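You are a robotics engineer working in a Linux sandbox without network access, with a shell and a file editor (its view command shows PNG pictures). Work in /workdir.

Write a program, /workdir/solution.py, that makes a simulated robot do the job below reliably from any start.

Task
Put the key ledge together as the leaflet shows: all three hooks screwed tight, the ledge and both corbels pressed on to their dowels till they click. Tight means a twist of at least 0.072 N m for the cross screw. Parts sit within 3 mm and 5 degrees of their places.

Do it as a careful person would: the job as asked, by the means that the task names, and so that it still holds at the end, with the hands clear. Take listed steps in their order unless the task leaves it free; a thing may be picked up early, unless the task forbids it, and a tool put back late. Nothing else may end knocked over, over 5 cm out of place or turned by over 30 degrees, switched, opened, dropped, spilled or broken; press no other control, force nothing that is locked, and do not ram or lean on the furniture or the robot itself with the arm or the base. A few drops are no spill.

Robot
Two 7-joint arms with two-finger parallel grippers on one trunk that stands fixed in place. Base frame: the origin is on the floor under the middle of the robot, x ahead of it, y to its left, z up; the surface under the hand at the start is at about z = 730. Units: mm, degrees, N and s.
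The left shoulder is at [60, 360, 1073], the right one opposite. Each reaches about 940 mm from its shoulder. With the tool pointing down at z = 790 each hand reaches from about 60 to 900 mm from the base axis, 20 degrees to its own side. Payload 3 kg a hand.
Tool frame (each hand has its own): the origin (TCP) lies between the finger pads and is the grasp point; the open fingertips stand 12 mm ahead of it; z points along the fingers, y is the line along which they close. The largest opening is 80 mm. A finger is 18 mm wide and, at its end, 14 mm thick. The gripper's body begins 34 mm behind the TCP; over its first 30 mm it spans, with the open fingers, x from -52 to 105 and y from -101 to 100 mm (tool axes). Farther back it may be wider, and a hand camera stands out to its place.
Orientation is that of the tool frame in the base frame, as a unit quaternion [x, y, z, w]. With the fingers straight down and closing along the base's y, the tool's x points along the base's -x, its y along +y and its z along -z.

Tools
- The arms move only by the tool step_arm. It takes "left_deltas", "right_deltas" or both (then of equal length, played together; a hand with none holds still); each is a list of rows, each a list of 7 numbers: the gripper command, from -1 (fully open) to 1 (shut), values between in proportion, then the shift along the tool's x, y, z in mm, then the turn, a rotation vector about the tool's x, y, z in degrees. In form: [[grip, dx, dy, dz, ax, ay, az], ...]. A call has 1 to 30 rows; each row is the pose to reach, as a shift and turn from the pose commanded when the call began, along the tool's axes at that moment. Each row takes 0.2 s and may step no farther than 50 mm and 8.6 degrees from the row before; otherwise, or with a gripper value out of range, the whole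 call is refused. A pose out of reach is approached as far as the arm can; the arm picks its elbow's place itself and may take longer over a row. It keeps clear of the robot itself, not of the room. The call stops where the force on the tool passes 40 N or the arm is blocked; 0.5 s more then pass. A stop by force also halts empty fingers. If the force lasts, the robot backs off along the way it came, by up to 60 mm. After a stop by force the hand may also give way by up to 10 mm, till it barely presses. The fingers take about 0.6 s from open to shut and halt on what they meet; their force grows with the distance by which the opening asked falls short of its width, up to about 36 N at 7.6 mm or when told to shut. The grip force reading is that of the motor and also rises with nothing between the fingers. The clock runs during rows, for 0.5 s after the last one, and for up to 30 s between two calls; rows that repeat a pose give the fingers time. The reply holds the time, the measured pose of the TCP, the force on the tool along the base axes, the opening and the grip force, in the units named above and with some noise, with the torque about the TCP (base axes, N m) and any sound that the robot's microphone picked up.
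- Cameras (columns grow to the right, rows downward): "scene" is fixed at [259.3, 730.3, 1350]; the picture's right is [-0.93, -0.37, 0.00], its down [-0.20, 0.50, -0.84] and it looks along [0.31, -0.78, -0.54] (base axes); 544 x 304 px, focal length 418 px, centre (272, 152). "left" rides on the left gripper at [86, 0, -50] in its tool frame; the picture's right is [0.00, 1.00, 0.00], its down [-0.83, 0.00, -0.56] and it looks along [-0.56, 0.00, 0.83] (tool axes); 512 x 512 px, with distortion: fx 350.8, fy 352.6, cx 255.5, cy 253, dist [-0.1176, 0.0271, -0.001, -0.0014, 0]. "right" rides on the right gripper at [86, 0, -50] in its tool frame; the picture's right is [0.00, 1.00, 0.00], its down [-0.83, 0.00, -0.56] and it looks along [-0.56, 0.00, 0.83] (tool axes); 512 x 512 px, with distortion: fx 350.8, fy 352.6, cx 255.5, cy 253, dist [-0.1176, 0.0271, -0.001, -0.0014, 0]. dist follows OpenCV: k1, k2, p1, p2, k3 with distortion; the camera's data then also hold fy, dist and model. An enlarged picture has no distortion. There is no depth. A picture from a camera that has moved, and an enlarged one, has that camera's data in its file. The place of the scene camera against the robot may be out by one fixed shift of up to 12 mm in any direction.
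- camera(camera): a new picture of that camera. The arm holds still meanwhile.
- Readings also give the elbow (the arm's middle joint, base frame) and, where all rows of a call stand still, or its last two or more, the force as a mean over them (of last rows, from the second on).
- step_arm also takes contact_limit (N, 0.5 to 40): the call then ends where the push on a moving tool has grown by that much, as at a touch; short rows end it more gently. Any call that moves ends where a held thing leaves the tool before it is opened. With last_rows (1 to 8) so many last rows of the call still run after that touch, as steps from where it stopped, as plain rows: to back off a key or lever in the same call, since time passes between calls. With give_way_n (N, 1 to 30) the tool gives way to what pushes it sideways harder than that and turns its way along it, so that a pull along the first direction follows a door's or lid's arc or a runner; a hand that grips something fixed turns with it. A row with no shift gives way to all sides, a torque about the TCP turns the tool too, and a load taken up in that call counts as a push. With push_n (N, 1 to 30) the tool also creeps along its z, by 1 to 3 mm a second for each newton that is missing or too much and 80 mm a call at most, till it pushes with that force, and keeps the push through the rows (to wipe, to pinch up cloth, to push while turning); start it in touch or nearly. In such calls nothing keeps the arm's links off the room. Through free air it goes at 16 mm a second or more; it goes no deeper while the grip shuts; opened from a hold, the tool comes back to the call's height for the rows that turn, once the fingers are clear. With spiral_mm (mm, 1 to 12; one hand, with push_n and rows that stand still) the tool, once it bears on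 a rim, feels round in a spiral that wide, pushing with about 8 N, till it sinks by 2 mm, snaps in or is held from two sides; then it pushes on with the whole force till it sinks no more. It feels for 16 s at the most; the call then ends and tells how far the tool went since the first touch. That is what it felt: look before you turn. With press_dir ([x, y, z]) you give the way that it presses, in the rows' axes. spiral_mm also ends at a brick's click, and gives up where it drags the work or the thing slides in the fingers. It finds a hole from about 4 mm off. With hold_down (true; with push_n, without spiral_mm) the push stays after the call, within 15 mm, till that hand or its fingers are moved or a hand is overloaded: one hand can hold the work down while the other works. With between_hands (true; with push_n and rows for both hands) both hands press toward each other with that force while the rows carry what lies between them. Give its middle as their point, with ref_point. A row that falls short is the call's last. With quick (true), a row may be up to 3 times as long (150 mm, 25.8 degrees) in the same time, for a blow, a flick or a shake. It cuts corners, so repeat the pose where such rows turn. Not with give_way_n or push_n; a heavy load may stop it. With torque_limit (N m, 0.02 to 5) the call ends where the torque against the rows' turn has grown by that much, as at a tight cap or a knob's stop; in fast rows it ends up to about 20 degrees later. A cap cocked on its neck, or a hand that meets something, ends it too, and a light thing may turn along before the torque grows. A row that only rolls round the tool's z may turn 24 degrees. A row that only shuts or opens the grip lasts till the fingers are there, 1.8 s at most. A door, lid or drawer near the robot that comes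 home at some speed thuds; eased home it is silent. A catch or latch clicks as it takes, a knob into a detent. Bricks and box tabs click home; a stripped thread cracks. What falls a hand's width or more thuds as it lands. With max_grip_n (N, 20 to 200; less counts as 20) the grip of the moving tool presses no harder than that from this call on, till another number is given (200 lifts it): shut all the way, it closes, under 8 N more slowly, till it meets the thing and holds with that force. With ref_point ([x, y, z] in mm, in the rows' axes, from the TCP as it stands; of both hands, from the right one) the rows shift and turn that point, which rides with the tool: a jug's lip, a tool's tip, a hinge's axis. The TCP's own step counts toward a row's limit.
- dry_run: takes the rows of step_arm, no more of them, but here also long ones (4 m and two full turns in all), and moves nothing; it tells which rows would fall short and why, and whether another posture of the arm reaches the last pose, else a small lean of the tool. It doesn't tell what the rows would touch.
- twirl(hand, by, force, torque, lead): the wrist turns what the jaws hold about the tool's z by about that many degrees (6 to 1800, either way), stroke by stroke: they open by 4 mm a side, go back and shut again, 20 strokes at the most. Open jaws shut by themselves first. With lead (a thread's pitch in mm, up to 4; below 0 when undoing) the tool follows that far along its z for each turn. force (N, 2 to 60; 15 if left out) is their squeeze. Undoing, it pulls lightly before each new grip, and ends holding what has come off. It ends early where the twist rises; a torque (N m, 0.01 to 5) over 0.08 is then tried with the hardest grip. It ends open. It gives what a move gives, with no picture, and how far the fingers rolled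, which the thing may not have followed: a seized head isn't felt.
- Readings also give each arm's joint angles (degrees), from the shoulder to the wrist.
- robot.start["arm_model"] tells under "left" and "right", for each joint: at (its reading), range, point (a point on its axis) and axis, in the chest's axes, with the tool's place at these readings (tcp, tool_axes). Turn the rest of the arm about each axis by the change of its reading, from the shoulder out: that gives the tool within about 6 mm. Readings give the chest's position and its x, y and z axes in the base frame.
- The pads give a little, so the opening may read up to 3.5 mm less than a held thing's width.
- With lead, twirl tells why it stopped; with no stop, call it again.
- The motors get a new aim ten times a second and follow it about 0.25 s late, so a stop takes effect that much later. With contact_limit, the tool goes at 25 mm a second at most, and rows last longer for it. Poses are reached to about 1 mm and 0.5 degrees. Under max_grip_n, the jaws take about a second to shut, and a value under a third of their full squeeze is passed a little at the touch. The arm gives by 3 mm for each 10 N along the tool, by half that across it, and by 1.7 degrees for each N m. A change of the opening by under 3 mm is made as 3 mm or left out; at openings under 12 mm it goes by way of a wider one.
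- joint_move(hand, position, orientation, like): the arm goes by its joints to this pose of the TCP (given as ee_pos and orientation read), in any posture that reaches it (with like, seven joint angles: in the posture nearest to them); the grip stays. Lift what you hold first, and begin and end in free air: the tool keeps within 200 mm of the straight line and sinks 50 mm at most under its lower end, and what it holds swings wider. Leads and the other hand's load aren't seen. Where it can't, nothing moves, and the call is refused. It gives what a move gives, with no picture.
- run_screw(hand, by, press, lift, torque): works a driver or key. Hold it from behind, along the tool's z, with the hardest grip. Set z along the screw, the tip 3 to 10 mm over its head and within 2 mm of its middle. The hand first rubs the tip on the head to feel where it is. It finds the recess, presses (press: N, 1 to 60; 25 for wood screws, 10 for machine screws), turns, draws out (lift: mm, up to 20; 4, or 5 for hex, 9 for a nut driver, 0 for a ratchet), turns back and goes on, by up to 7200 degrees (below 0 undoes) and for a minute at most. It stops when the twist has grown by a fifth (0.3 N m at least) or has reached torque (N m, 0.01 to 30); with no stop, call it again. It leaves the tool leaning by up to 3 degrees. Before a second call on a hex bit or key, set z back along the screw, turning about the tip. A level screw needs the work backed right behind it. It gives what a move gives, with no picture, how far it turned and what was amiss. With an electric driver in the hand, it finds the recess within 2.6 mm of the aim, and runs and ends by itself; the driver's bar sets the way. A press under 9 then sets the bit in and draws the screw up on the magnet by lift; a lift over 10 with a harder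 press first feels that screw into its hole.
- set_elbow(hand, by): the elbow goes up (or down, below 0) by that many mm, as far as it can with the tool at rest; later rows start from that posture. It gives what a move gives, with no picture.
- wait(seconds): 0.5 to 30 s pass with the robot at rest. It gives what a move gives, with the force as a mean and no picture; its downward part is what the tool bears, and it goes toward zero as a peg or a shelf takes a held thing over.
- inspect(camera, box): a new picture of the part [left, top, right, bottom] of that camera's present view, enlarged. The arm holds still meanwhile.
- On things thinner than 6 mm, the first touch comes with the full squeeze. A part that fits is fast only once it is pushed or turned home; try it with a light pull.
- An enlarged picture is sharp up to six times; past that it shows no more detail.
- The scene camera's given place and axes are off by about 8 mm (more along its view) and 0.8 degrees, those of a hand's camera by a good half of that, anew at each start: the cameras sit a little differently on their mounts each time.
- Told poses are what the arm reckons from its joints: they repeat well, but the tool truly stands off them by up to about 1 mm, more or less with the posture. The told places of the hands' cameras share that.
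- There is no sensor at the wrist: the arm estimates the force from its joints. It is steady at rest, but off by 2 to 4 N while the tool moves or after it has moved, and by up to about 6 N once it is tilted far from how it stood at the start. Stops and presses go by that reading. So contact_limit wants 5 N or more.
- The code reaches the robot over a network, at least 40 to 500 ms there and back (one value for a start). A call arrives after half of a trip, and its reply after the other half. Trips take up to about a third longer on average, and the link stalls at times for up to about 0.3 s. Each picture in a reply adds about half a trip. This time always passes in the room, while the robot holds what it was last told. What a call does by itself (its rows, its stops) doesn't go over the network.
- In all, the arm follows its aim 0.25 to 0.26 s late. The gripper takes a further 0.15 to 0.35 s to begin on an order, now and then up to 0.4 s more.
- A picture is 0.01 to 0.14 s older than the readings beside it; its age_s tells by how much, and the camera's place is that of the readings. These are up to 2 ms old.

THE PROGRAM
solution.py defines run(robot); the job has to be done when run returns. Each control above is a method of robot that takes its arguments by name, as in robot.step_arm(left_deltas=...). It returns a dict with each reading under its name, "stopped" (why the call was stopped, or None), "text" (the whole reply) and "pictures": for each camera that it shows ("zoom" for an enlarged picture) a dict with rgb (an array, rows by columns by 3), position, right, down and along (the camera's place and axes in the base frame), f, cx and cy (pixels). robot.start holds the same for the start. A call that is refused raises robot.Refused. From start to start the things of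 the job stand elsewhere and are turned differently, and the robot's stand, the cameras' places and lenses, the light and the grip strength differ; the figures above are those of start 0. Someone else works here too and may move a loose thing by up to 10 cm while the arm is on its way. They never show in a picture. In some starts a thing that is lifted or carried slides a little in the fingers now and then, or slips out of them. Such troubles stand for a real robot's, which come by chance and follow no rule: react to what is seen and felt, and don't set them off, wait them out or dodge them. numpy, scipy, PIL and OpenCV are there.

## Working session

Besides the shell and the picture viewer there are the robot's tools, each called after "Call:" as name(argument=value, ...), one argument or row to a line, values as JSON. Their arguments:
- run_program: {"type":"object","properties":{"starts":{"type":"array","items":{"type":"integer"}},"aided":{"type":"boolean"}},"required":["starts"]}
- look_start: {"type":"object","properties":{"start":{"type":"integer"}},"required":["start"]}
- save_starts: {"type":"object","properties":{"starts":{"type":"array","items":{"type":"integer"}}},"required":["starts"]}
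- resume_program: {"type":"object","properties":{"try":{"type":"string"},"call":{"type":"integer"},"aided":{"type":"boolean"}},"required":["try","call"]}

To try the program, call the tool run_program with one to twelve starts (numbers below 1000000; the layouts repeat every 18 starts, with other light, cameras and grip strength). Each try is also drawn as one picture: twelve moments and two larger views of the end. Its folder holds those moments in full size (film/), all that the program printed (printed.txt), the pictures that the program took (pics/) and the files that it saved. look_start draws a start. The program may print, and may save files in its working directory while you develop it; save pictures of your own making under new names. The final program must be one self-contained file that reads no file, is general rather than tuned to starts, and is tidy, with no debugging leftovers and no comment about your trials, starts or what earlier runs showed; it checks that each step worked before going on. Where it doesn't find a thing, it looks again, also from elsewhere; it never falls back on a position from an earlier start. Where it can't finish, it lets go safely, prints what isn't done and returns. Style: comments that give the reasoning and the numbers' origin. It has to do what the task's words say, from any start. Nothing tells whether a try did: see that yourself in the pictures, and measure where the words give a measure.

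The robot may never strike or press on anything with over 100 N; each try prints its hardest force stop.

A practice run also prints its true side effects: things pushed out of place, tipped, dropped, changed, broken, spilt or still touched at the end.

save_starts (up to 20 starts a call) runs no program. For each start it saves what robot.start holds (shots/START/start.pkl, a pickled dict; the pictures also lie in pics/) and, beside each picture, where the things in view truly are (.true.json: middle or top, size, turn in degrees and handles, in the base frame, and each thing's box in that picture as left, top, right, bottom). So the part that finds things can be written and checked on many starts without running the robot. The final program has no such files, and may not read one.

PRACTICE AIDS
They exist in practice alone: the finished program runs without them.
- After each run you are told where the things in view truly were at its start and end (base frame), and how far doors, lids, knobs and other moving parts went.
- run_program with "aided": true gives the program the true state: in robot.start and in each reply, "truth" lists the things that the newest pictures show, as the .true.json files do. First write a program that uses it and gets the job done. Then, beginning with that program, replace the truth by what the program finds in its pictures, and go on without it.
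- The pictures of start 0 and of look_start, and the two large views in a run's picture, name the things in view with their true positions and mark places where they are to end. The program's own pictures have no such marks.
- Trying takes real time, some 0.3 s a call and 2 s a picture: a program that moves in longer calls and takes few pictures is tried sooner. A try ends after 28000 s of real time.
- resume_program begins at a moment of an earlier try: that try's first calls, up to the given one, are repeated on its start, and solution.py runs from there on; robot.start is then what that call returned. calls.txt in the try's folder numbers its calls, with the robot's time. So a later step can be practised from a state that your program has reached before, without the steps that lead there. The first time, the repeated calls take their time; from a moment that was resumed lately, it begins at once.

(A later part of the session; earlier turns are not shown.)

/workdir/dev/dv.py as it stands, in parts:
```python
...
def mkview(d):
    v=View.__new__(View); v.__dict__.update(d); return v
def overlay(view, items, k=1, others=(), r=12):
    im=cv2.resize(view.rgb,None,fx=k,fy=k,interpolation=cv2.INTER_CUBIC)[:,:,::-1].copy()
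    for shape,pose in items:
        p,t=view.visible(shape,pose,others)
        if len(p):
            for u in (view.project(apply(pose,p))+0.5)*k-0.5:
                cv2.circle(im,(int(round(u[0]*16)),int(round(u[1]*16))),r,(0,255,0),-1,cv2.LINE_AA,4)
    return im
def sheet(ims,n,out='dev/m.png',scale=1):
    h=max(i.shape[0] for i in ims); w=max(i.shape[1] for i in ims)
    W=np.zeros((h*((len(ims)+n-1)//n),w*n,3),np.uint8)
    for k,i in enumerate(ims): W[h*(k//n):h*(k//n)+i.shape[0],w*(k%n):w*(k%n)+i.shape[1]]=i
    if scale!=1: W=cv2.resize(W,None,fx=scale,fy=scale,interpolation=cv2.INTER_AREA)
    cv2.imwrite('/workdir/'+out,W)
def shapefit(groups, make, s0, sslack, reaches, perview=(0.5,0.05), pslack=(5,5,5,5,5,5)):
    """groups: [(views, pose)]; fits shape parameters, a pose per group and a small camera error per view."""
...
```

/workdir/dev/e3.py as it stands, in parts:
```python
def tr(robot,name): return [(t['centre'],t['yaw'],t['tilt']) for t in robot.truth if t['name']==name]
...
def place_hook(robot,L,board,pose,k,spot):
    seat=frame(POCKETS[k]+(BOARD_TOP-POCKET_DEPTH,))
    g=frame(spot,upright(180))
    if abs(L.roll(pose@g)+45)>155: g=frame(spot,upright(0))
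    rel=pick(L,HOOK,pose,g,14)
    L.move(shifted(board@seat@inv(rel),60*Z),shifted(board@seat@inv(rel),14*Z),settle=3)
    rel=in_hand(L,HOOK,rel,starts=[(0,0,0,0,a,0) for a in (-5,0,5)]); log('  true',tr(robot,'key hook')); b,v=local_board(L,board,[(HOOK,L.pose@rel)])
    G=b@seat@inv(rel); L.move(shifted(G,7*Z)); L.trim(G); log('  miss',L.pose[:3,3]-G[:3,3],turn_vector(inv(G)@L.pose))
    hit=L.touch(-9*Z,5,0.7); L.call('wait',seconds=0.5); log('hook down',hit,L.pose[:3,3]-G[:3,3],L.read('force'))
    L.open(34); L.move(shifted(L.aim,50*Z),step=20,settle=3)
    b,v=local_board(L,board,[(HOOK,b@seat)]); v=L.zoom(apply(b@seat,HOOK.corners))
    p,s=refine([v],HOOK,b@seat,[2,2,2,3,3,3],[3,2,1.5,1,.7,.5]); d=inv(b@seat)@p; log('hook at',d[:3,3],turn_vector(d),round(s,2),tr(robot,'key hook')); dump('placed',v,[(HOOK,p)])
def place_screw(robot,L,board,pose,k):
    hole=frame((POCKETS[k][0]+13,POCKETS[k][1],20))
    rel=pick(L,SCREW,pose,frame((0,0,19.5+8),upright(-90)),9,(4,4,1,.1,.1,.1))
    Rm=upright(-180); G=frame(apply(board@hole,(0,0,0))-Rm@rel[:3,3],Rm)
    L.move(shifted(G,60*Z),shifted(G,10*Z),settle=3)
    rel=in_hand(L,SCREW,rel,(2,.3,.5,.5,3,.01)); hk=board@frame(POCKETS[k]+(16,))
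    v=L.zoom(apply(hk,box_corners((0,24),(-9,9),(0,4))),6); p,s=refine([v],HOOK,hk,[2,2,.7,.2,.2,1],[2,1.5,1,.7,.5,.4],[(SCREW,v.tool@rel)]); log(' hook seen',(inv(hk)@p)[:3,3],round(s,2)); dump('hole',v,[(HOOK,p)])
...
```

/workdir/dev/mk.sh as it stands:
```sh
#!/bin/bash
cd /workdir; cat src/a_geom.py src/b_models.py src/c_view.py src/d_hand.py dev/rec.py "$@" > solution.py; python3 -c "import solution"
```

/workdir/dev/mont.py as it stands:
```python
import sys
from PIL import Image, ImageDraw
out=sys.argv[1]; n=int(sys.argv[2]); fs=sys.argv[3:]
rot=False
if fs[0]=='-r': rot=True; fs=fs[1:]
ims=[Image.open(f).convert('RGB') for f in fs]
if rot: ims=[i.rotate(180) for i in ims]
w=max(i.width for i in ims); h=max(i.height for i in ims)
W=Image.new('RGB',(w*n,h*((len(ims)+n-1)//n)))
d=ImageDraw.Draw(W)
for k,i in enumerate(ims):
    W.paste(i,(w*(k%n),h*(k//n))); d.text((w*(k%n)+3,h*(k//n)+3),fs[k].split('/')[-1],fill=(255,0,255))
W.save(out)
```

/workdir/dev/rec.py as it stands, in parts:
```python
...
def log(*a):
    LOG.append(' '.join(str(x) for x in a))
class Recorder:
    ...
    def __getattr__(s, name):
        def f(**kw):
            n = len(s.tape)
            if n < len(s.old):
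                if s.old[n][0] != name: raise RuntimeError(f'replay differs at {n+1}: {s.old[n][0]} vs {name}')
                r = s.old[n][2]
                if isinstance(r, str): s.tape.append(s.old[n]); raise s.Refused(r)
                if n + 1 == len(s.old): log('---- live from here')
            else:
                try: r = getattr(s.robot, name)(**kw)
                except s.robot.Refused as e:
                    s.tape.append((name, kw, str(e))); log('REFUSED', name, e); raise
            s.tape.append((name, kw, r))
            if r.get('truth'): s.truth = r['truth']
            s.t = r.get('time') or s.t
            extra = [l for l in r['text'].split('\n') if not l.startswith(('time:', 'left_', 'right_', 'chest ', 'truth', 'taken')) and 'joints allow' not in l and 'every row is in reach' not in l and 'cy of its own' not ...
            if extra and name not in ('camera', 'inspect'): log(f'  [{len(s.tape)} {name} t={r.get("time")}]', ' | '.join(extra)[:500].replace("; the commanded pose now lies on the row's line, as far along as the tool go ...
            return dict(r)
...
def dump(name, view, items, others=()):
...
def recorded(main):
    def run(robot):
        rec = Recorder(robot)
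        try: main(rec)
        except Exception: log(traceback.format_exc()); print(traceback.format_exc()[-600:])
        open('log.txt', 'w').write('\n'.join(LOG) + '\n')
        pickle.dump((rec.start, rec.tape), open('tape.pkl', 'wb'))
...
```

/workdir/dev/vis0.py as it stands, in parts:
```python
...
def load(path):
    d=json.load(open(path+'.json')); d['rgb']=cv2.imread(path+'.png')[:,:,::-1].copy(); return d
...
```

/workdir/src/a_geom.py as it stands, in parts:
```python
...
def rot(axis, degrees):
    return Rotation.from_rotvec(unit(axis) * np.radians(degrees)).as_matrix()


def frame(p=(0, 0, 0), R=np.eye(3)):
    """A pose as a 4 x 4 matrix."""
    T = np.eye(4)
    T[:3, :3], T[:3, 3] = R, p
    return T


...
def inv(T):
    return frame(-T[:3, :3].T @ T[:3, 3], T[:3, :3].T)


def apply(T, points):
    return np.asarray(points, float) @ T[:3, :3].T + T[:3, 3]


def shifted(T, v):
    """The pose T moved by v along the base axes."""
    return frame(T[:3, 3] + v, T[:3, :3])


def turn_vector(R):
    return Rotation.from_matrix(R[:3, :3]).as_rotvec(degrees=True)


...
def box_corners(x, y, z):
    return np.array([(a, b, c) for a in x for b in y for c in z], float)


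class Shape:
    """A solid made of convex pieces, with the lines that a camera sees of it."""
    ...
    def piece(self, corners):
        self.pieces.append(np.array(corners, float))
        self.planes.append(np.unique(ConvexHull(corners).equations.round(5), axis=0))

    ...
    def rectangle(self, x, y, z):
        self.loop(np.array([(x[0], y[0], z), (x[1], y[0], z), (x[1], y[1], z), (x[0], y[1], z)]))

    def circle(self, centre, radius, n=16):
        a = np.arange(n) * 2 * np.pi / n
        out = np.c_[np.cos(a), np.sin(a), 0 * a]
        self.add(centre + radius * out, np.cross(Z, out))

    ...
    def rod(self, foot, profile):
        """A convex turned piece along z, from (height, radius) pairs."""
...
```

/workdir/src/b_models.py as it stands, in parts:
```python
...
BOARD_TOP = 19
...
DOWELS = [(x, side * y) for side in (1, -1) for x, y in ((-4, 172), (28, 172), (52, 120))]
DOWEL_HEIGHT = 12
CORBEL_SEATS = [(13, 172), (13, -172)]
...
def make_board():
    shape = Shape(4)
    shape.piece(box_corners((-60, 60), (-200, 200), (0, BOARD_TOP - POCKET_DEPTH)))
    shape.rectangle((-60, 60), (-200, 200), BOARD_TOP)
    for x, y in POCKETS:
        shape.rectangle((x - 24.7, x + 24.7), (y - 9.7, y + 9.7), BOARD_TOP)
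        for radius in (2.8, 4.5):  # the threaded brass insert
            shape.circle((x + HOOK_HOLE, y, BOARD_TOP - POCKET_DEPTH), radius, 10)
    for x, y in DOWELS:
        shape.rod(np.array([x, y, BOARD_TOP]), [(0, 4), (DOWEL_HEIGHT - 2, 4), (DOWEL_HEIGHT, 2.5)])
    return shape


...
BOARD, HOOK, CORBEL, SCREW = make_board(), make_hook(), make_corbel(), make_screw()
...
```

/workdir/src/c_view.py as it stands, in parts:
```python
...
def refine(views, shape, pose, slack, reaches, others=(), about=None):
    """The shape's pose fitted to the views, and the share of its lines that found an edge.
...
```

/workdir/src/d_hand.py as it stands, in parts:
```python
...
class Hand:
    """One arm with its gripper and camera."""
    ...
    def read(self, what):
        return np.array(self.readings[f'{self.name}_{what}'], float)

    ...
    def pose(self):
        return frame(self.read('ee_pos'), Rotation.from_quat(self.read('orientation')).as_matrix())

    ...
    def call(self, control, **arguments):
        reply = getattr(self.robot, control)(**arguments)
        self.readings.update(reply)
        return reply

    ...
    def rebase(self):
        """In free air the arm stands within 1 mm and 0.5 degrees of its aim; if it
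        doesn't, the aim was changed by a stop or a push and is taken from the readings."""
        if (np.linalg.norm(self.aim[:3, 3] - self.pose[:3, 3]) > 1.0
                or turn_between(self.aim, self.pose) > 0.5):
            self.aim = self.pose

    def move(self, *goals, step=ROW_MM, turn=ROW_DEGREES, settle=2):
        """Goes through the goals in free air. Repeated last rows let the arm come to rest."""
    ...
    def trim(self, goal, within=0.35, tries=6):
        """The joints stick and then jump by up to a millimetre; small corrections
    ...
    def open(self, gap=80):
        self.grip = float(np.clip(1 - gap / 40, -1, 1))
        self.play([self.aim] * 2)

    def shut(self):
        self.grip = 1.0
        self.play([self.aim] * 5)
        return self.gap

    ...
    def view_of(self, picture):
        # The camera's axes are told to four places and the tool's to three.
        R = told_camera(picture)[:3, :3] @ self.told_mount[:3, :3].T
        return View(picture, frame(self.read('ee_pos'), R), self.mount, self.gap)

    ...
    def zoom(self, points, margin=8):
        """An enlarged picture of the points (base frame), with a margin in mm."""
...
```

```bash
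cd /workdir; cat runs/009_start0/log.txt | cut -c1-260 | head -40; cat > dev/tp.py <<'EOF'
import pickle,sys
s,t=pickle.load(open(f'/workdir/runs/{sys.argv[1]}/tape.pkl','rb'))
a,b=int(sys.argv[2]),int(sys.argv[3]); h=sys.argv[4]; names=sys.argv[5:]
for i,(n,k,r) in enumerate(t):
    if a<=i+1<=b and not isinstance(r,str) and h+'_ee_pos' in r:
        print(i+1,n,r['time'],r[h+'_ee_pos'],r[h+'_orientation'],'gap',r[h+'_finger_gap'],r[h+'_finger_force'],'F',r[h+'_force'],'T',r[h+'_torque'],[(x['centre'],x['yaw'],x['tilt']) for x in r.get('truth',[]) if any(m in x['name'] and ('driver' in m or 'driver' not in x['name']) for m in names) and sum((p-q)**2 for p,q in zip(x['centre'],r[h+'_ee_pos']))<(250 if 'driver' in names else 70)**2])
EOF
python3 dev/tp.py 009_start0 22 44 left hook
```

```text
left BA [-2.14  1.54 11.44  0.2   0.07 -0.22 -0.32 -0.46 -0.02 -0.04] [0.9  0.86 0.96 0.98]
left joint [-0.61  0.4   0.15  0.05  0.15 -0.14  0.39  0.05  0.07  0.16] [0.88 0.85 0.95 0.95 1.   1.   1.   0.   0.   1.  ]
 board [645.07 -33.41 738.06] mount [ 78.19  -2.74 -42.  ]
  view [645.1  -33.18 737.66] [ 0.06 -0.    0.14] 0.9
  view [644.9  -33.16 738.38] [0.11 0.18 0.14] 0.9
  view [645.3  -33.21 737.99] [-0.05  0.16  0.19] 0.96
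  view [645.31 -33.54 737.8 ] [0.03 0.13 0.16] 0.99
 seen [ 0.7  -0.95 -0.13] [0.16 0.1  0.01] 1.0
 gap 13.6 [-0.6 -1.4  0.3] 36.0
 in hand [-0.4   0.28  0.31] [ 0.02 -0.49  0.18] 1.0
  true [([478.0, 96.0, 757.0], -98.0, 20), ([622.0, 62.0, 787.0], -90.0, 0), ([499.0, 48.0, 758.0], 105.0, 0)]
 local board [644.32 -33.23 738.4 ] [-0.    0.    0.12] 0.98
  miss [-0.01 -0.04  6.81] [ 0.15 -0.03 -0.17]
  [31 step_arm t=53.8] stopped in row 11 (left hand): the force on the tool changed by as much as was asked
hook down True [0.49 0.06 2.21] [ 0.  -0.9  0.8]
 local board [644.59 -33.59 738.12] [-0.01 -0.01  0.14] 0.84
hook at [1.58 0.18 1.26] [-0.22 -3.19  0.66] 1.0 [([478.0, 96.0, 757.0], -98.0, 20), ([622.0, 62.0, 776.0], -89.0, 4), ([499.0, 48.0, 758.0], 105.0, 0)]
 seen [ 0.46  0.01 -0.19] [ 0.02 -0.05 -0.06] 0.98
 gap 13.7 [-1.2 -1.2 -0.6] 36.0
  [44 step_arm t=75.9] stopped in row 11 (left hand): the held thing left the tool; the commanded pose is now the measured one
Traceback (most recent call last):
  File "solution.py", line 691, in run
    try: main(rec)
         ~~~~^^^^^
  File "solution.py", line 772, in main
    for k,(pose,spot) in enumerate(zip(hooks[:2],((-15,0,17),(-12,0,38)))): place_hook(robot,L,board,pose,k,spot)
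                                                                            ~~~~~~~~~~^^^^^^^^^^^^^^^^^^^^^^^^^^^
  File "solution.py", line 742, in place_hook
    L.move(shifted(board@seat@inv(rel),60*Z),shifted(board@seat@inv(rel),14*Z),settle=3)
    ~~~~~~^^^^^^^^^^^^^^^^^^^^^^^^^^^^^^^^^^^^^^^^^^^^^^^^^^^^^^^^^^^^^^^^^^^^^^^^^^^^^^
  File "solution.py", line 593, in move
    raise Trouble(f"the {self.name} arm didn't get there ({reply['stopped'] or 'out of reach'})")
<run_path>.Trouble: the left arm didn't get there (stopped in row 11 (left hand): the held thing left the tool; the commanded pose is now the measured one)

22 step_arm 37.2 [517.2, 214.5, 820.2] [0.226, 0.974, 0.002, 0.001] gap 33.8 0.1 F [-0.9, 0.4, 0.6] T [-0.14, -0.07, -0.12] [([504.0, 221.0, 758.0], 64.0, 0)]
24 step_arm 39.6 [518.0, 213.9, 754.4] [0.226, 0.974, 0.002, 0.0] gap 33.8 0.1 F [-0.2, -1.4, 0.5] T [0.0, -0.01, 0.0] [([504.0, 221.0, 758.0], 64.0, 0)]
25 step_arm 41.6 [518.0, 213.9, 754.4] [0.226, 0.974, 0.002, 0.0] gap 13.6 36.0 F [-0.6, -1.4, 0.3] T [0.02, -0.04, 0.01] [([504.0, 221.0, 758.0], 64.0, 0)]
26 step_arm 43.6 [517.9, 213.5, 850.4] [0.226, 0.974, 0.002, 0.0] gap 13.4 36.4 F [0.8, -0.5, -1.8] T [-0.04, 0.12, -0.04] [([504.0, 221.0, 854.0], 64.0, 0)]
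27 step_arm 49.4 [605.8, 61.4, 784.2] [1.0, -0.002, -0.002, 0.001] gap 13.6 35.9 F [0.4, -1.3, -0.5] T [0.19, 0.13, -0.07] [([622.0, 62.0, 787.0], -90.0, 0)]
30 step_arm 51.0 [605.9, 61.6, 778.1] [1.0, 0.003, 0.003, 0.0] gap 13.6 36.2 F [0.0, -0.6, -0.8] T [0.11, -0.01, -0.1] [([622.0, 62.0, 782.0], -90.0, 0)]
31 step_arm 53.8 [606.4, 61.7, 773.5] [1.0, 0.003, 0.003, 0.0] gap 13.6 36.2 F [-0.1, -0.8, 0.8] T [0.16, 0.01, 0.01] [([622.0, 62.0, 777.0], -90.0, 0)]
32 wait 54.9 [606.4, 61.7, 773.5] [1.0, 0.003, 0.003, 0.0] gap 13.6 35.7 F [0.0, -0.9, 0.8] T [0.16, 0.02, 0.01] [([622.0, 62.0, 777.0], -90.0, 0)]
33 step_arm 56.1 [606.4, 61.7, 773.5] [1.0, 0.003, 0.003, 0.0] gap 33.6 0.1 F [0.0, -0.8, 0.2] T [0.17, 0.04, 0.02] [([622.0, 62.0, 776.0], -89.0, 4)]
34 step_arm 57.9 [606.1, 61.9, 822.9] [1.0, 0.003, 0.003, 0.0] gap 33.6 0.1 F [0.1, -1.5, -1.1] T [0.18, 0.05, 0.01] [([622.0, 62.0, 776.0], -89.0, 4)]
37 step_arm 59.4 [606.1, 61.9, 822.9] [1.0, 0.003, 0.003, 0.0] gap 33.6 0.1 F [0.1, -1.5, -1.1] T [0.19, 0.03, 0.0] [([622.0, 62.0, 776.0], -89.0, 4)]
38 step_arm 66.0 [510.0, 50.7, 841.0] [-0.13, 0.992, 0.0, 0.002] gap 33.6 0.0 F [0.1, -1.4, 0.4] T [0.12, -0.19, 0.04] []
39 step_arm 67.2 [509.8, 51.8, 841.1] [-0.129, 0.992, 0.0, 0.002] gap 33.6 0.1 F [0.9, -1.6, -0.3] T [0.05, -0.1, 0.07] []
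41 step_arm 69.6 [511.3, 50.7, 775.8] [-0.129, 0.992, -0.001, -0.003] gap 33.6 0.0 F [-1.1, -1.2, -0.6] T [0.18, -0.06, -0.02] [([478.0, 96.0, 757.0], -98.0, 20), ([499.0, 48.0, 758.0], 105.0, 0)]
42 step_arm 71.6 [511.2, 50.7, 775.8] [-0.129, 0.992, -0.001, -0.003] gap 13.7 36.0 F [-1.2, -1.2, -0.6] T [0.16, -0.11, -0.03] [([478.0, 96.0, 757.0], -98.0, 20), ([499.0, 48.0, 758.0], 105.0, 1)]
43 step_arm 73.4 [511.0, 51.4, 849.7] [-0.13, 0.992, -0.001, -0.003] gap 13.7 36.5 F [-1.4, -1.5, -0.8] T [0.04, -0.19, 0.04] [([499.0, 49.0, 832.0], 105.0, 1)]
44 step_arm 75.9 [550.9, 17.6, 850.2] [0.528, 0.849, 0.0, -0.001] gap 0.0 28.0 F [-1.1, -1.2, 0.6] T [0.07, -0.14, -0.13] []
```

```bash
cd /workdir; cat > dev/f3.py <<'EOF'
exec(open('/workdir/dev/dv.py').read())
pv,board=pickle.load(open('/workdir/runs/009_start0/views.pkl','rb')); pv=[mkview(d) for d in pv]
def tapeviews(run,mount,idx,hand='left'):
    s,t=pickle.load(open(f'/workdir/runs/{run}/tape.pkl','rb')); rd=dict(s)
    class Rb: start=s
    H=Hand(Rb,hand,rd); H.mount=mount; out=[]
    for i,(n,k,r) in enumerate(t):
        if isinstance(r,str): continue
        rd.update(r)
        if i+1 in idx: out.append(H.view_of(list(r['pictures'].values())[0]))
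    return out
wide=tapeviews('009_start0',pv[0].mount,(3,5,7,9))
V,b14,T=pickle.load(open('/workdir/runs/008_start14/views.pkl','rb')); wide14=tapeviews('008_start14',V['screw'][0]['mount'],(3,5,7,9))
def mkb(s):
    px,py,pl,pw,dep,ix,r1,r2,d1,d2,d3,dy,ly,dh,dr,dc,dt,hw=s
    shape=Shape(2); top=19
    shape.piece(box_corners((-60,60),(-200,200),(0,top-dep))); shape.rectangle((-hw,hw),(-200,200),top)
    for y in (py,0,-py):
        shape.rectangle((px-pl,px+pl),(y-pw,y+pw),top)
        for r in (r1,r2): shape.circle((ix,y,top-dep),r,24)
    for x,y in ((d1,dy),(d2,dy),(d3,ly)):
        for q in (1,-1): shape.rod(np.array([x,q*y,top]),[(0,dr),(dh-dc,dr),(dh,dt)]); shape.circle((x,q*y,top+dh),dt)
    return shape
s0=[-24,95,24.7,9.7,3,-11,2.8,4.5,-4,28,52,172,120,12,4,2,2.5,60]
s,P,out,sd=shapefit([(pv+wide,board),(wide14,shifted(b14,-Z))],mkb,s0,[1]*17+[.5],[1.5,1,.7,.7,.5,.5,.4,.3,.3],perview=(.4,.03),pslack=(2,2,2,.1,.1,.3))
print(s);print(sd);print(P[0][:3,3],P[1][:3,3])
sheet([overlay(v,[(mkb(s),p)],r=10)[::-1,::-1] for v,p in out[:3]],3)
EOF
python3 dev/f3.py
```

```text
share 0.93 median px 0.17
[-23.96  94.74  24.65   9.52   2.29 -11.04   2.93   4.68  -4.13  27.73  51.79 171.19 119.41  12.73   3.92   1.04   2.36  60.04]
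[0.04 0.04 0.03 0.01 0.04 0.04 0.01 0.01 0.06 0.08 0.08 0.06 0.07 0.08 0.04 0.34 0.04 0.03]
[645.33 -33.09 737.86] [695.2   17.18 738.48]
```

View /workdir/dev/m.png

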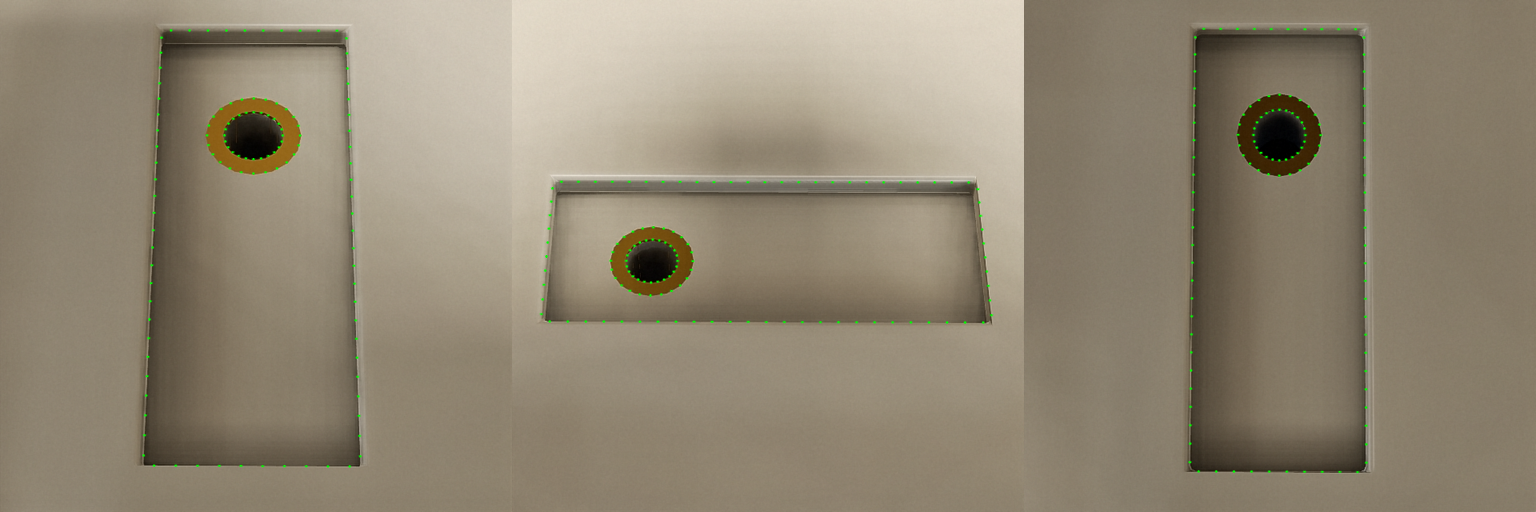

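```bash
cd /workdir; python3 - <<'EOF'
s=open('src/b_models.py').read()
s=s.replace("shape.rectangle((x - 24.7, x + 24.7), (y - 9.7, y + 9.7), BOARD_TOP)","shape.rectangle((x - 24.6, x + 24.6), (y - 9.55, y + 9.55), BOARD_TOP - 0.6)  # below its chamfer").replace("(2.8, 4.5)","(2.95, 4.7)")
s=s.replace("[(0, 4), (DOWEL_HEIGHT - 2, 4), (DOWEL_HEIGHT, 2.5)]","[(0, 3.95), (DOWEL_HEIGHT - 1.5, 3.95), (DOWEL_HEIGHT, 2.4)]").replace("DOWEL_HEIGHT = 12","DOWEL_HEIGHT = 12.5")
open('src/b_models.py','w').write(s)
s=open('dev/e3.py').read()
s=s.replace("dump('placed',v,[(HOOK,p)])\n","""dump('placed',v,[(HOOK,p)])
    for _ in range(3):
        if d[2,3]<0.6 and np.linalg.norm(turn_vector(d)[:2])<1.5: break
        G=frame(apply(p,spot),(b@seat@g)[:3,:3]); L.move(G,step=15); L.shut(); miss=apply(p,(0,0,0))-apply(b@seat,(0,0,0)); miss[2]=0
        G=shifted(L.pose,-miss+0.5*Z); L.move(shifted(L.aim,-miss+0.5*Z)); L.trim(G); log(' moved',L.pose[:3,3]-G[:3,3],L.read('force')); L.open(34); L.move(shifted(L.aim,50*Z),step=20,settle=3)
        v=L.zoom(apply(b@seat,HOOK.corners)); p,s=refine([v],HOOK,b@seat,[2,2,2,3,3,3],[3,2,1.5,1,.7,.5]); d=inv(b@seat)@p; log('hook at',d[:3,3],turn_vector(d),round(s,2),tr(robot,'key hook'))
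""")
s=s.replace("zip(hooks[:2],","zip(hooks[:1],")
open('dev/e3.py','w').write(s)
EOF
echo "REPLAY=('/workdir/runs/009_start0/tape.pkl',37)" > /tmp/rp.py; dev/mk.sh dev/ecommon.py dev/e3.py /tmp/rp.py
```

```text
(no output)
```

Call:
resume_program(
  try="009_start0",
  call=37,
  aided=true,
)

```text
start 0: the program ran to its end; ended at 59 s after 0 calls; force stops 0; side effects: none; picture: runs/010_start0/film.png
truly, at the start (base frame, mm): key hook middle [478.0, 96.0, 757.0], turned -98.0 degrees; key hook middle [504.0, 221.0, 758.0], turned 64.0 degrees; key hook middle [499.0, 48.0, 758.0], turned 105.0 degrees; cross screw middle [594.0, 254.0, 749.0], turned -179.0 degrees; ledge middle [765.0, -33.0, 772.0], turned -90.0 degrees; cross screw middle [554.0, -62.0, 749.0], turned 174.0 degrees; corbel middle [701.0, 232.0, 765.0], turned -90.0 degrees; corbel middle [743.0, 293.0, 765.0], turned -65.0 degrees; cross screw middle [494.0, -161.0, 749.0], turned -174.0 degrees; cross screwdriver middle [640.0, -323.0, 753.0], turned 0.0 degrees; back board middle [645.0, -33.0, 753.0], turned -90.0 degrees; blue work board middle [640.0, -33.0, 741.0], turned -90.0 degrees; leaflet middle [927.0, -114.0, 863.0], turned -92.0 degrees
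truly, at the end (base frame, mm): key hook middle [478.0, 96.0, 757.0], turned -98.0 degrees; key hook middle [622.0, 62.0, 776.0], turned -89.0 degrees; key hook middle [499.0, 48.0, 758.0], turned 105.0 degrees; cross screw middle [594.0, 254.0, 749.0], turned -179.0 degrees; ledge middle [765.0, -33.0, 772.0], turned -90.0 degrees; cross screw middle [554.0, -62.0, 749.0], turned 174.0 degrees; corbel middle [701.0, 232.0, 765.0], turned -90.0 degrees; corbel middle [743.0, 293.0, 765.0], turned -65.0 degrees; cross screw middle [494.0, -161.0, 749.0], turned -174.0 degrees; back board middle [645.0, -33.0, 753.0], turned -90.0 degrees; blue work board middle [640.0, -33.0, 741.0], turned -90.0 degrees; leaflet middle [927.0, -114.0, 863.0], turned -92.0 degrees; cross screwdriver middle [640.0, -323.0, 753.0], turned 0.0 degrees
hifted(self.aim, 0.7 * miss)] * 3)
    ~~~~~~~~~^^^^^^^^^^^^^^^^^^^^^^^^^^^^^^^^^^^^^
  File "solution.py", line 570, in play
    reply = self.call('step_arm', **{self.name + '_deltas': self.rows(batch)}, **options)
  File "solution.py", line 514, in call
    reply = getattr(self.robot, control)(**arguments)
  File "solution.py", line 664, in f
    if s.old[n][0] != name: raise RuntimeError(f'replay differs at {n+1}: {s.old[n][0]} vs {name}')
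                            ^^^^^^^^^^^^^^^^^^^^^^^^^^^^^^^^^^^^^^^^^^^^^^^^^^^^^^^^^^^^^^^^^^^^^^^
RuntimeError: replay differs at 32: wait vs step_arm
```

```bash
cd /workdir; python3 - <<'EOF'
s=open('dev/rec.py').read()
s=s.replace("""            n = len(s.tape)
            if n < len(s.old):
                if s.old[n][0] != name: raise RuntimeError(f'replay differs at {n+1}: {s.old[n][0]} vs {name}')
""","""            n = len(s.tape)
            if n < len(s.old) and s.old[n][0] != name:
                if name in ('step_arm', 'dry_run'):
                    log('replay: extra', name, n); return dict([r for m, k, r in s.tape if m == name and not isinstance(r, str)][-1])
                while n < len(s.old) and s.old[n][0] in ('step_arm', 'dry_run'): log('replay: skipped', n + 1); s.tape.append(s.old[n]); n += 1
            if n < len(s.old):
                if s.old[n][0] != name: raise RuntimeError(f'replay differs at {n+1}: {s.old[n][0]} vs {name}')
""").replace("print(traceback.format_exc()[-600:])","print(traceback.format_exc()[-200:])")
open('dev/rec.py','w').write(s)
EOF
wc -l runs/010_start0/calls.txt; dev/mk.sh dev/ecommon.py dev/e3.py /tmp/rp.py
```

```text
37 runs/010_start0/calls.txt
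```

Call:
resume_program(
  try="009_start0",
  call=37,
  aided=true,
)

```text
start 0: the program ran to its end; ended at 120 s after 41 calls; force stops 0; side effects: kl screw0 is still touched; picture: runs/011_start0/film.png
truly, at the start (base frame, mm): key hook middle [478.0, 96.0, 757.0], turned -98.0 degrees; key hook middle [504.0, 221.0, 758.0], turned 64.0 degrees; key hook middle [499.0, 48.0, 758.0], turned 105.0 degrees; cross screw middle [594.0, 254.0, 749.0], turned -179.0 degrees; ledge middle [765.0, -33.0, 772.0], turned -90.0 degrees; cross screw middle [554.0, -62.0, 749.0], turned 174.0 degrees; corbel middle [701.0, 232.0, 765.0], turned -90.0 degrees; corbel middle [743.0, 293.0, 765.0], turned -65.0 degrees; cross screw middle [494.0, -161.0, 749.0], turned -174.0 degrees; cross screwdriver middle [640.0, -323.0, 753.0], turned 0.0 degrees; back board middle [645.0, -33.0, 753.0], turned -90.0 degrees; blue work board middle [640.0, -33.0, 741.0], turned -90.0 degrees; leaflet middle [927.0, -114.0, 863.0], turned -92.0 degrees
truly, at the end (base frame, mm): key hook middle [477.0, 96.0, 757.0], turned -98.0 degrees; key hook middle [622.0, 61.0, 774.0], turned -90.0 degrees; key hook middle [499.0, 48.0, 758.0], turned 105.0 degrees; cross screw middle [634.0, 61.0, 756.0], turned 90.0 degrees; ledge middle [765.0, -33.0, 772.0], turned -90.0 degrees; cross screw middle [554.0, -62.0, 749.0], turned 174.0 degrees; corbel middle [701.0, 232.0, 765.0], turned -90.0 degrees; corbel middle [743.0, 293.0, 765.0], turned -64.0 degrees; cross screw middle [494.0, -161.0, 749.0], turned -174.0 degrees; back board middle [645.0, -34.0, 753.0], turned -90.0 degrees; blue work board middle [640.0, -33.0, 741.0], turned -90.0 degrees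; leaflet middle [927.0, -114.0, 863.0], turned -92.0 degrees; cross screwdriver middle [640.0, -323.0, 753.0], turned 0.0 degrees
```

```bash
cd /workdir; sed -n '/live from/,$p' runs/011_start0/log.txt | cut -c1-200; wc -l runs/011_start0/calls.txt; python3 dev/tp.py 011_start0 38 80 left hook screw | cut -c1-250 | tail -22;  python3 dev/mont.py dev/m.png 3 -r runs/011_start0/d00[678]*.jpg; ls runs/011_start0
```

```text
---- live from here
 moved [-0.13 -0.42  0.4 ] [-1.2 -1.6 -0.1]
hook at [1.44 0.65 0.89] [-0.11 -3.21  0.73] 1.0 [([478.0, 96.0, 757.0], -98.0, 20), ([622.0, 62.0, 776.0], -89.0, 4), ([499.0, 48.0, 758.0], 105.0, 0)]
 moved [-0.06  0.25  0.3 ] [-2.1  0.8  0.9]
hook at [-0.79  0.31 -0.48] [-0.14 -0.11  0.21] 0.99 [([477.0, 96.0, 757.0], -98.0, 20), ([621.0, 62.0, 774.0], -90.0, 0), ([499.0, 48.0, 758.0], 105.0, 0)]
 seen [-0.07 -1.13  0.39] [ 0.01 -0.01  0.  ] 0.97
 gap 8.0 [-1.6 -0.9 -0.1] 36.0
 in hand [ 0.91  0.59 -0.6 ] [ 1.3  -1.38  0.  ] 0.88
 hook seen [-0.14 -0.31  0.38] 0.81
  miss [-0.34 -0.26  3.77]
  [76 step_arm t=119.0] stopped in row 24 (left hand): the force on the tool changed by as much as was asked
screw down True [  0.16  -0.26 -12.73] [-1.7 -1.9  1.5] 77
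[([634.0, 61.0, 756.0], 90.0, 0), ([554.0, -62.0, 749.0], 174.0, 0), ([494.0, -161.0, 749.0], -174.0, 0)]
78 runs/011_start0/calls.txt
51 step_arm 79.4 [604.5, 60.9, 772.2] [1.0, -0.001, 0.001, -0.001] gap 13.6 35.9 F [-1.2, -1.9, 0.5] T [0.15, -0.16, -0.17] [([621.0, 62.0, 777.0], -89.0, 4)]
52 step_arm 80.7 [604.5, 60.9, 772.2] [1.0, -0.001, 0.001, -0.001] gap 13.6 36.0 F [-1.3, -1.9, 0.5] T [0.15, -0.16, -0.17] [([621.0, 62.0, 777.0], -89.0, 4)]
53 step_arm 81.8 [603.6, 61.0, 772.0] [1.0, -0.002, 0.001, -0.001] gap 13.6 35.7 F [-1.3, -0.7, 0.8] T [0.18, -0.14, -0.14] [([620.0, 62.0, 777.0], -89.0, 4)]
54 step_arm 83.1 [603.6, 61.0, 772.0] [1.0, -0.002, 0.001, -0.001] gap 13.6 35.8 F [-1.2, -0.3, 0.8] T [0.18, -0.13, -0.14] [([620.0, 62.0, 777.0], -89.0, 4)]
55 step_arm 84.3 [603.9, 61.0, 771.9] [1.0, -0.002, 0.001, -0.002] gap 13.6 36.4 F [-2.1, 0.8, 0.9] T [0.22, -0.16, -0.14] [([621.0, 62.0, 776.0], -89.0, 4)]
56 step_arm 85.5 [604.3, 59.8, 771.9] [1.0, -0.002, 0.001, -0.002] gap 33.6 0.0 F [-1.1, -1.2, 1.0] T [0.06, -0.22, -0.14] [([621.0, 62.0, 774.0], -90.0, 0)]
57 step_arm 87.3 [604.3, 59.9, 822.0] [1.0, -0.002, 0.001, -0.002] gap 33.6 0.0 F [-0.6, -0.5, -1.1] T [0.02, 0.02, -0.03] [([621.0, 62.0, 774.0], -90.0, 0)]
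59 step_arm 88.8 [604.3, 59.9, 822.0] [1.0, -0.002, 0.001, -0.002] gap 28.6 0.0 F [-0.5, -0.6, -1.2] T [0.02, 0.03, -0.03] [([621.0, 62.0, 774.0], -90.0, 0)]
60 step_arm 93.6 [594.7, 254.2, 830.9] [0.708, 0.706, -0.001, 0.003] gap 28.6 0.1 F [-1.0, -1.7, -0.6] T [0.04, -0.05, 0.07] []
62 step_arm 96.0 [594.7, 252.9, 766.2] [0.708, 0.706, -0.001, 0.003] gap 28.6 0.1 F [-1.5, -1.0, -0.1] T [0.2, -0.14, 0.09] [([594.0, 254.0, 749.0], -179.0, 0)]
63 step_arm 98.2 [594.7, 253.0, 766.2] [0.708, 0.706, -0.001, 0.003] gap 8.0 36.0 F [-1.6, -0.9, -0.1] T [0.19, -0.15, 0.07] [([594.0, 254.0, 749.0], -179.0, 3)]
64 step_arm 100.2 [594.5, 252.9, 849.9] [0.707, 0.707, -0.001, 0.003] gap 8.0 35.8 F [0.4, -0.4, -0.2] T [0.04, 0.07, -0.1] [([594.0, 254.0, 833.0], -179.0, 3)]
65 step_arm 104.4 [633.8, 60.4, 796.3] [1.0, -0.003, -0.001, 0.001] gap 8.0 36.2 F [-0.1, -1.0, -1.5] T [0.12, -0.06, -0.18] [([621.0, 62.0, 774.0], -90.0, 0), ([635.0, 61.0, 779.0], 91.0, 3)]
68 step_arm 106.1 [633.8, 60.5, 789.2] [1.0, -0.003, -0.001, 0.0] gap 8.0 35.8 F [-1.2, -0.8, -0.5] T [0.16, -0.17, -0.07] [([621.0, 62.0, 774.0], -90.0, 0), ([635.0, 62.0, 772.0], 91.0, 3)]
69 step_arm 107.3 [632.8, 60.2, 789.5] [1.0, -0.003, -0.001, 0.0] gap 8.0 36.2 F [-1.1, -0.3, -0.4] T [0.14, -0.16, -0.1] [([621.0, 62.0, 774.0], -90.0, 0), ([634.0, 61.0, 772.0], 91.0, 3)]
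70 step_arm 108.5 [633.8, 60.5, 789.4] [1.0, -0.003, -0.001, 0.0] gap 8.0 36.3 F [-1.3, 0.1, -0.1] T [0.12, -0.19, -0.07] [([621.0, 62.0, 774.0], -90.0, 0), ([635.0, 62.0, 772.0], 91.0, 3)]
71 step_arm 109.8 [633.8, 60.5, 789.4] [1.0, -0.003, -0.001, 0.0] gap 8.0 36.6 F [-1.2, 0.1, -0.3] T [0.13, -0.18, -0.06] [([621.0, 62.0, 774.0], -90.0, 0), ([635.0, 62.0, 772.0], 91.0, 3)]
72 step_arm 111.0 [633.8, 60.5, 789.4] [1.0, -0.003, -0.001, 0.0] gap 8.0 36.1 F [-1.2, 0.1, -0.2] T [0.13, -0.18, -0.07] [([621.0, 62.0, 774.0], -90.0, 0), ([635.0, 62.0, 772.0], 91.0, 3)]
73 step_arm 112.2 [633.1, 60.1, 789.3] [1.0, -0.003, -0.001, 0.0] gap 8.0 35.8 F [-0.6, -0.7, -0.3] T [0.12, -0.08, -0.1] [([621.0, 62.0, 774.0], -90.0, 0), ([634.0, 61.0, 772.0], 91.0, 3)]
74 step_arm 113.4 [633.1, 60.1, 789.3] [1.0, -0.003, -0.001, 0.0] gap 8.0 35.4 F [-0.5, -0.6, -0.2] T [0.11, -0.08, -0.11] [([621.0, 62.0, 774.0], -90.0, 0), ([634.0, 61.0, 772.0], 91.0, 3)]
76 step_arm 119.0 [633.6, 60.1, 772.8] [1.0, -0.003, -0.001, 0.0] gap 8.2 36.2 F [-1.7, -1.9, 1.2] T [0.19, -0.14, -0.07] [([622.0, 61.0, 774.0], -90.0, 0), ([634.0, 61.0, 756.0], 90.0, 0)]
77 wait 120.1 [633.6, 60.1, 772.8] [1.0, -0.003, -0.001, 0.001] gap 8.2 35.8 F [-1.7, -1.9, 1.5] T [0.18, -0.16, -0.08] [([622.0, 61.0, 774.0], -90.0, 0), ([634.0, 61.0, 756.0], 90.0, 0)]
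calls.txt
d001_seen.jpg
d002_held.jpg
d003_placed.jpg
d004_seen.jpg
d005_held.jpg
d006_hole.jpg
d007_in.jpg
film
film.png
log.txt
pics
printed.txt
solution.py
tape.pkl
views.pkl
```

View /workdir/dev/m.png

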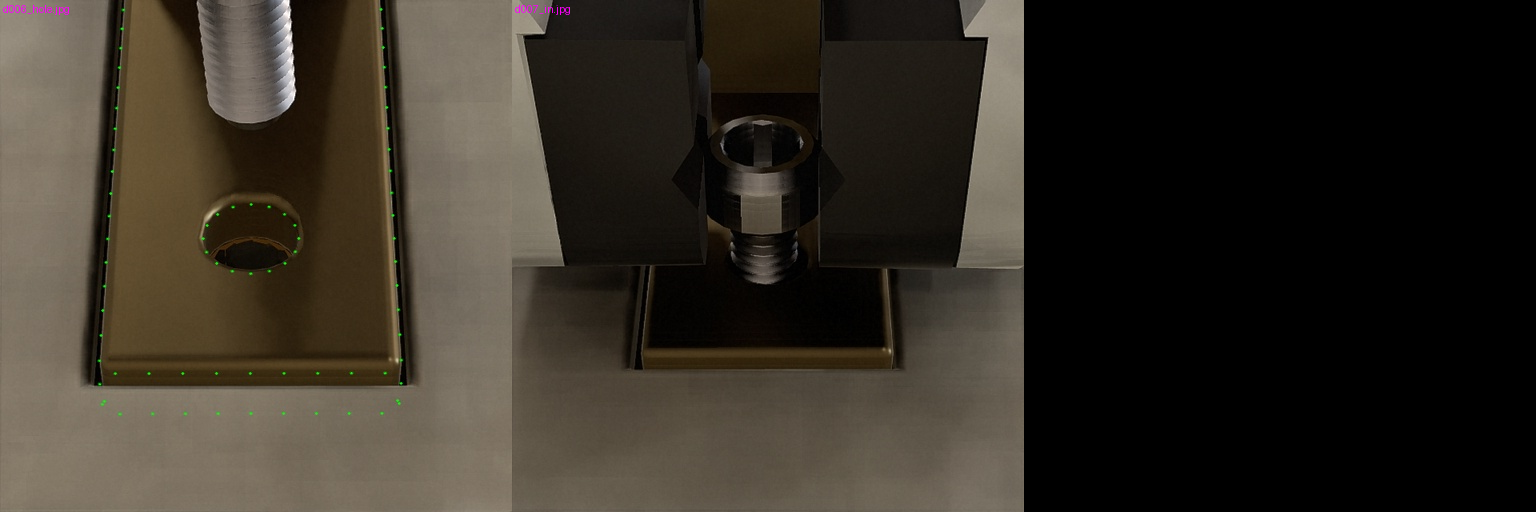

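```bash
cd /workdir; python3 dev/tp.py 011_start0 38 50 left hook| cut -c1-220
cat > dev/e4.py <<'EOF'
def after(robot,L,R,board,rel,G):
    axis=L.pose@frame(rel[:3,3]*(1,0,0)); z0=770.8
    def st(): return [x for x in tr(robot,'cross screw') if abs(x[0][0]-634)<8],[x for x in tr(robot,'key hook') if abs(x[0][0]-621)<8],tr(robot,'back board')
    at=lambda a,z=z0:frame([*axis[:2,3],z],axis[:3,:3]@rot(Z,a))
    L.open(14); log('open',L.gap,st()); 
    for k in range(3):
        L.move(at(-20),turn=20,settle=1); L.shut(); t0=L.read('torque'); L.move(at(20),turn=10); log(k,'gap',L.gap,'T',t0,L.read('torque'),L.read('force'),st(),robot.t); L.open(14)
    for k in range(3):
        L.move(at(-20),turn=20,settle=1); r=L.call('twirl',hand='left',by=40,force=15,lead=0.8); L.aim=L.pose; log(k,'twirl gap',L.gap,turn_vector(inv(axis)@L.pose),L.pose[:3,3],st(),robot.t)
    dump('x',L.zoom(apply(L.pose@rel,SCREW.corners)),[])
EOF
echo "REPLAY=('/workdir/runs/011_start0/tape.pkl',78)" > /tmp/rp.py; dev/mk.sh dev/ecommon.py dev/e3.py dev/e4.py /tmp/rp.py
```

```text
38 step_arm 62.0 [605.7, 62.2, 822.9] [1.0, 0.003, 0.003, 0.0] gap 0.0 28.1 F [0.2, -1.5, -1.1] T [0.18, 0.05, 0.01] [([622.0, 62.0, 776.0], -89.0, 4)]
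39 step_arm 63.2 [605.2, 61.7, 823.8] [1.0, 0.003, 0.003, 0.0] gap 0.0 27.8 F [0.2, -1.3, -0.8] T [0.17, 0.07, 0.02] [([622.0, 62.0, 776.0], -89.0, 4)]
40 step_arm 64.4 [604.0, 61.4, 823.9] [1.0, 0.003, 0.003, 0.0] gap 0.0 28.1 F [-0.6, -0.6, -0.1] T [0.08, 0.03, 0.02] [([622.0, 62.0, 776.0], -89.0, 4)]
41 step_arm 65.6 [604.0, 61.4, 823.9] [1.0, 0.003, 0.003, 0.0] gap 0.0 27.9 F [-0.5, -0.7, -0.1] T [0.08, 0.04, 0.02] [([622.0, 62.0, 776.0], -89.0, 4)]
42 step_arm 66.8 [604.0, 61.4, 823.9] [1.0, 0.003, 0.003, 0.0] gap 0.0 27.8 F [-0.7, -0.6, 0.0] T [0.08, 0.03, 0.03] [([622.0, 62.0, 776.0], -89.0, 4)]
43 step_arm 68.0 [604.0, 61.4, 823.9] [1.0, 0.003, 0.003, 0.0] gap 0.0 28.3 F [-0.6, -0.6, -0.1] T [0.06, 0.03, 0.03] [([622.0, 62.0, 776.0], -89.0, 4)]
44 step_arm 69.2 [604.8, 62.5, 823.9] [1.0, 0.003, 0.003, 0.0] gap 0.0 28.1 F [-0.7, -1.9, -0.1] T [0.2, 0.03, -0.02] [([622.0, 62.0, 776.0], -89.0, 4)]
45 step_arm 70.4 [604.1, 61.3, 823.8] [1.0, 0.003, 0.003, 0.0] gap 0.0 28.0 F [-1.2, -1.6, -0.1] T [0.2, -0.01, -0.01] [([622.0, 62.0, 776.0], -89.0, 4)]
46 step_arm 71.8 [604.1, 61.3, 823.8] [1.0, 0.003, 0.003, 0.0] gap 34.0 0.1 F [-1.2, -1.5, 0.0] T [0.2, -0.01, -0.02] [([622.0, 62.0, 776.0], -89.0, 4)]
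47 step_arm 73.7 [604.1, 61.6, 873.7] [1.0, 0.003, 0.003, 0.0] gap 34.0 0.0 F [-1.8, -0.7, -0.2] T [-0.01, -0.27, 0.02] []
49 step_arm 76.2 [606.5, 61.7, 771.2] [1.0, -0.001, 0.001, -0.001] gap 34.0 0.0 F [-1.0, -1.8, 1.4] T [0.12, -0.21, -0.11] [([622.0, 62.0, 776.0], -89.0, 4)]
50 step_arm 78.2 [605.4, 61.4, 771.1] [1.0, -0.001, 0.001, -0.001] gap 13.6 35.3 F [-1.6, -1.3, 1.2] T [0.02, -0.22, -0.1] [([622.0, 62.0, 776.0], -89.0, 4)]
```

Call:
resume_program(
  try="011_start0",
  call=78,
  aided=true,
)

```text
start 0: the program ran to its end; ended at 164 s after 20 calls; force stops 0; side effects: none; picture: runs/012_start0/film.png
truly, at the start (base frame, mm): key hook middle [478.0, 96.0, 757.0], turned -98.0 degrees; key hook middle [504.0, 221.0, 758.0], turned 64.0 degrees; key hook middle [499.0, 48.0, 758.0], turned 105.0 degrees; cross screw middle [594.0, 254.0, 749.0], turned -179.0 degrees; ledge middle [765.0, -33.0, 772.0], turned -90.0 degrees; cross screw middle [554.0, -62.0, 749.0], turned 174.0 degrees; corbel middle [701.0, 232.0, 765.0], turned -90.0 degrees; corbel middle [743.0, 293.0, 765.0], turned -65.0 degrees; cross screw middle [494.0, -161.0, 749.0], turned -174.0 degrees; cross screwdriver middle [640.0, -323.0, 753.0], turned 0.0 degrees; back board middle [645.0, -33.0, 753.0], turned -90.0 degrees; blue work board middle [640.0, -33.0, 741.0], turned -90.0 degrees; leaflet middle [927.0, -114.0, 863.0], turned -92.0 degrees
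truly, at the end (base frame, mm): key hook middle [477.0, 96.0, 757.0], turned -97.0 degrees; key hook middle [621.0, 62.0, 774.0], turned -90.0 degrees; key hook middle [499.0, 48.0, 758.0], turned 105.0 degrees; cross screw middle [634.0, 61.0, 755.0], turned -150.0 degrees; ledge middle [765.0, -33.0, 772.0], turned -90.0 degrees; cross screw middle [554.0, -62.0, 749.0], turned 174.0 degrees; corbel middle [701.0, 232.0, 765.0], turned -90.0 degrees; corbel middle [743.0, 293.0, 765.0], turned -64.0 degrees; cross screw middle [494.0, -161.0, 749.0], turned -174.0 degrees; back board middle [645.0, -34.0, 753.0], turned -90.0 degrees; blue work board middle [640.0, -33.0, 741.0], turned -90.0 degrees; leaflet middle [927.0, -114.0, 863.0], turned -92.0 degrees; cross screwdriver middle [640.0, -323.0, 753.0], turned 0.0 degrees
```

```bash
cd /workdir; sed -n '/live from/,$p' $(ls -d runs/*/ | tail -1)log.txt | cut -c1-420
```

```text
---- live from here
[([634.0, 61.0, 756.0], 90.0, 0), ([554.0, -62.0, 749.0], 174.0, 0), ([494.0, -161.0, 749.0], -174.0, 0)]
open 14.2 ([([634.0, 61.0, 756.0], 90.0, 0)], [([622.0, 61.0, 774.0], -90.0, 0)], [([645.0, -34.0, 753.0], -90.0, 0)])
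0 gap 7.8 T [ 0.11  0.04 -0.13] [-0.08  0.01 -0.23] [ 1.2 -0.5 -0.9] ([([634.0, 61.0, 756.0], 49.0, 0)], [([622.0, 61.0, 774.0], -90.0, 0)], [([645.0, -34.0, 753.0], -90.0, 0)]) 127.2
1 gap 8.0 T [-0.11 -0.03  0.01] [ 0.    0.   -0.06] [ 0.4 -0.8 -0.1] ([([634.0, 61.0, 756.0], 10.0, 0)], [([621.0, 61.0, 774.0], -90.0, 0)], [([645.0, -34.0, 753.0], -90.0, 0)]) 133.4
2 gap 7.9 T [-0.1   0.06 -0.08] [ 0.06 -0.16 -0.12] [-0.2 -0.2 -1.1] ([([634.0, 61.0, 755.0], -31.0, 0)], [([621.0, 61.0, 774.0], -90.0, 0)], [([645.0, -34.0, 753.0], -90.0, 0)]) 139.6
  [93 twirl t=148.6] fingers rolled: 40.0 | strokes: 1
0 twirl gap 15.0 [-0.1   0.09 19.94] [633.9  60.  770.7] ([([634.0, 60.0, 755.0], -70.0, 0)], [([622.0, 61.0, 774.0], -90.0, 0)], [([645.0, -35.0, 753.0], -90.0, 0)]) 148.6
  [95 twirl t=156.1] fingers rolled: 40.0 | strokes: 1
1 twirl gap 15.2 [ 0.13 -0.14 19.94] [634.   59.9 771.2] ([([634.0, 60.0, 755.0], -110.0, 0)], [([622.0, 61.0, 774.0], -90.0, 0)], [([645.0, -35.0, 753.0], -90.0, 0)]) 156.1
  [97 twirl t=163.4] fingers rolled: 40.0 | strokes: 1
2 twirl gap 15.0 [-0.1   0.21 20.05] [633.6  60.5 770.8] ([([634.0, 61.0, 755.0], -150.0, 0)], [([621.0, 62.0, 774.0], -90.0, 0)], [([645.0, -34.0, 753.0], -90.0, 0)]) 163.4
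```

```bash
cd /workdir; cat >> dev/e4.py <<'EOF'
    def strokes(n,a=24):
        rows=[]
        def row(g,ang): L.grip=g; rows.extend(L.rows([at(ang)]))
        op=1-15/40
        for _ in range(n):
            row(op,0);row(op,-a);row(op,-a);row(1,-a);row(1,0);row(1,a);row(op,a)
        r=L.call('step_arm',left_deltas=rows); L.aim=at(a); L.rebase()
        log('strokes',L.pose[:3,3],L.read('torque'),st(),robot.t)
    L.move(at(20))
    for k in range(8): strokes(4,23.9)
    dump('x',L.zoom(apply(L.pose@rel,SCREW.corners)),[])
    for k in range(16):
        L.move(at(-24),turn=20,settle=1); r=L.call('twirl',hand='left',by=48,force=15,lead=0.8,torque=0.1); L.aim=L.pose; log(k,'twirl',turn_vector(inv(axis)@L.pose)[2],L.pose[:3,3],st(),robot.t)
        if k%4==3: dump('x',L.zoom(apply(L.pose@rel,SCREW.corners)),[])
EOF
echo "REPLAY=('/workdir/runs/012_start0/tape.pkl',98)" > /tmp/rp.py; dev/mk.sh dev/ecommon.py dev/e3.py dev/e4.py /tmp/rp.py; wc -l runs/012_start0/calls.txt
```

```text
98 runs/012_start0/calls.txt
```

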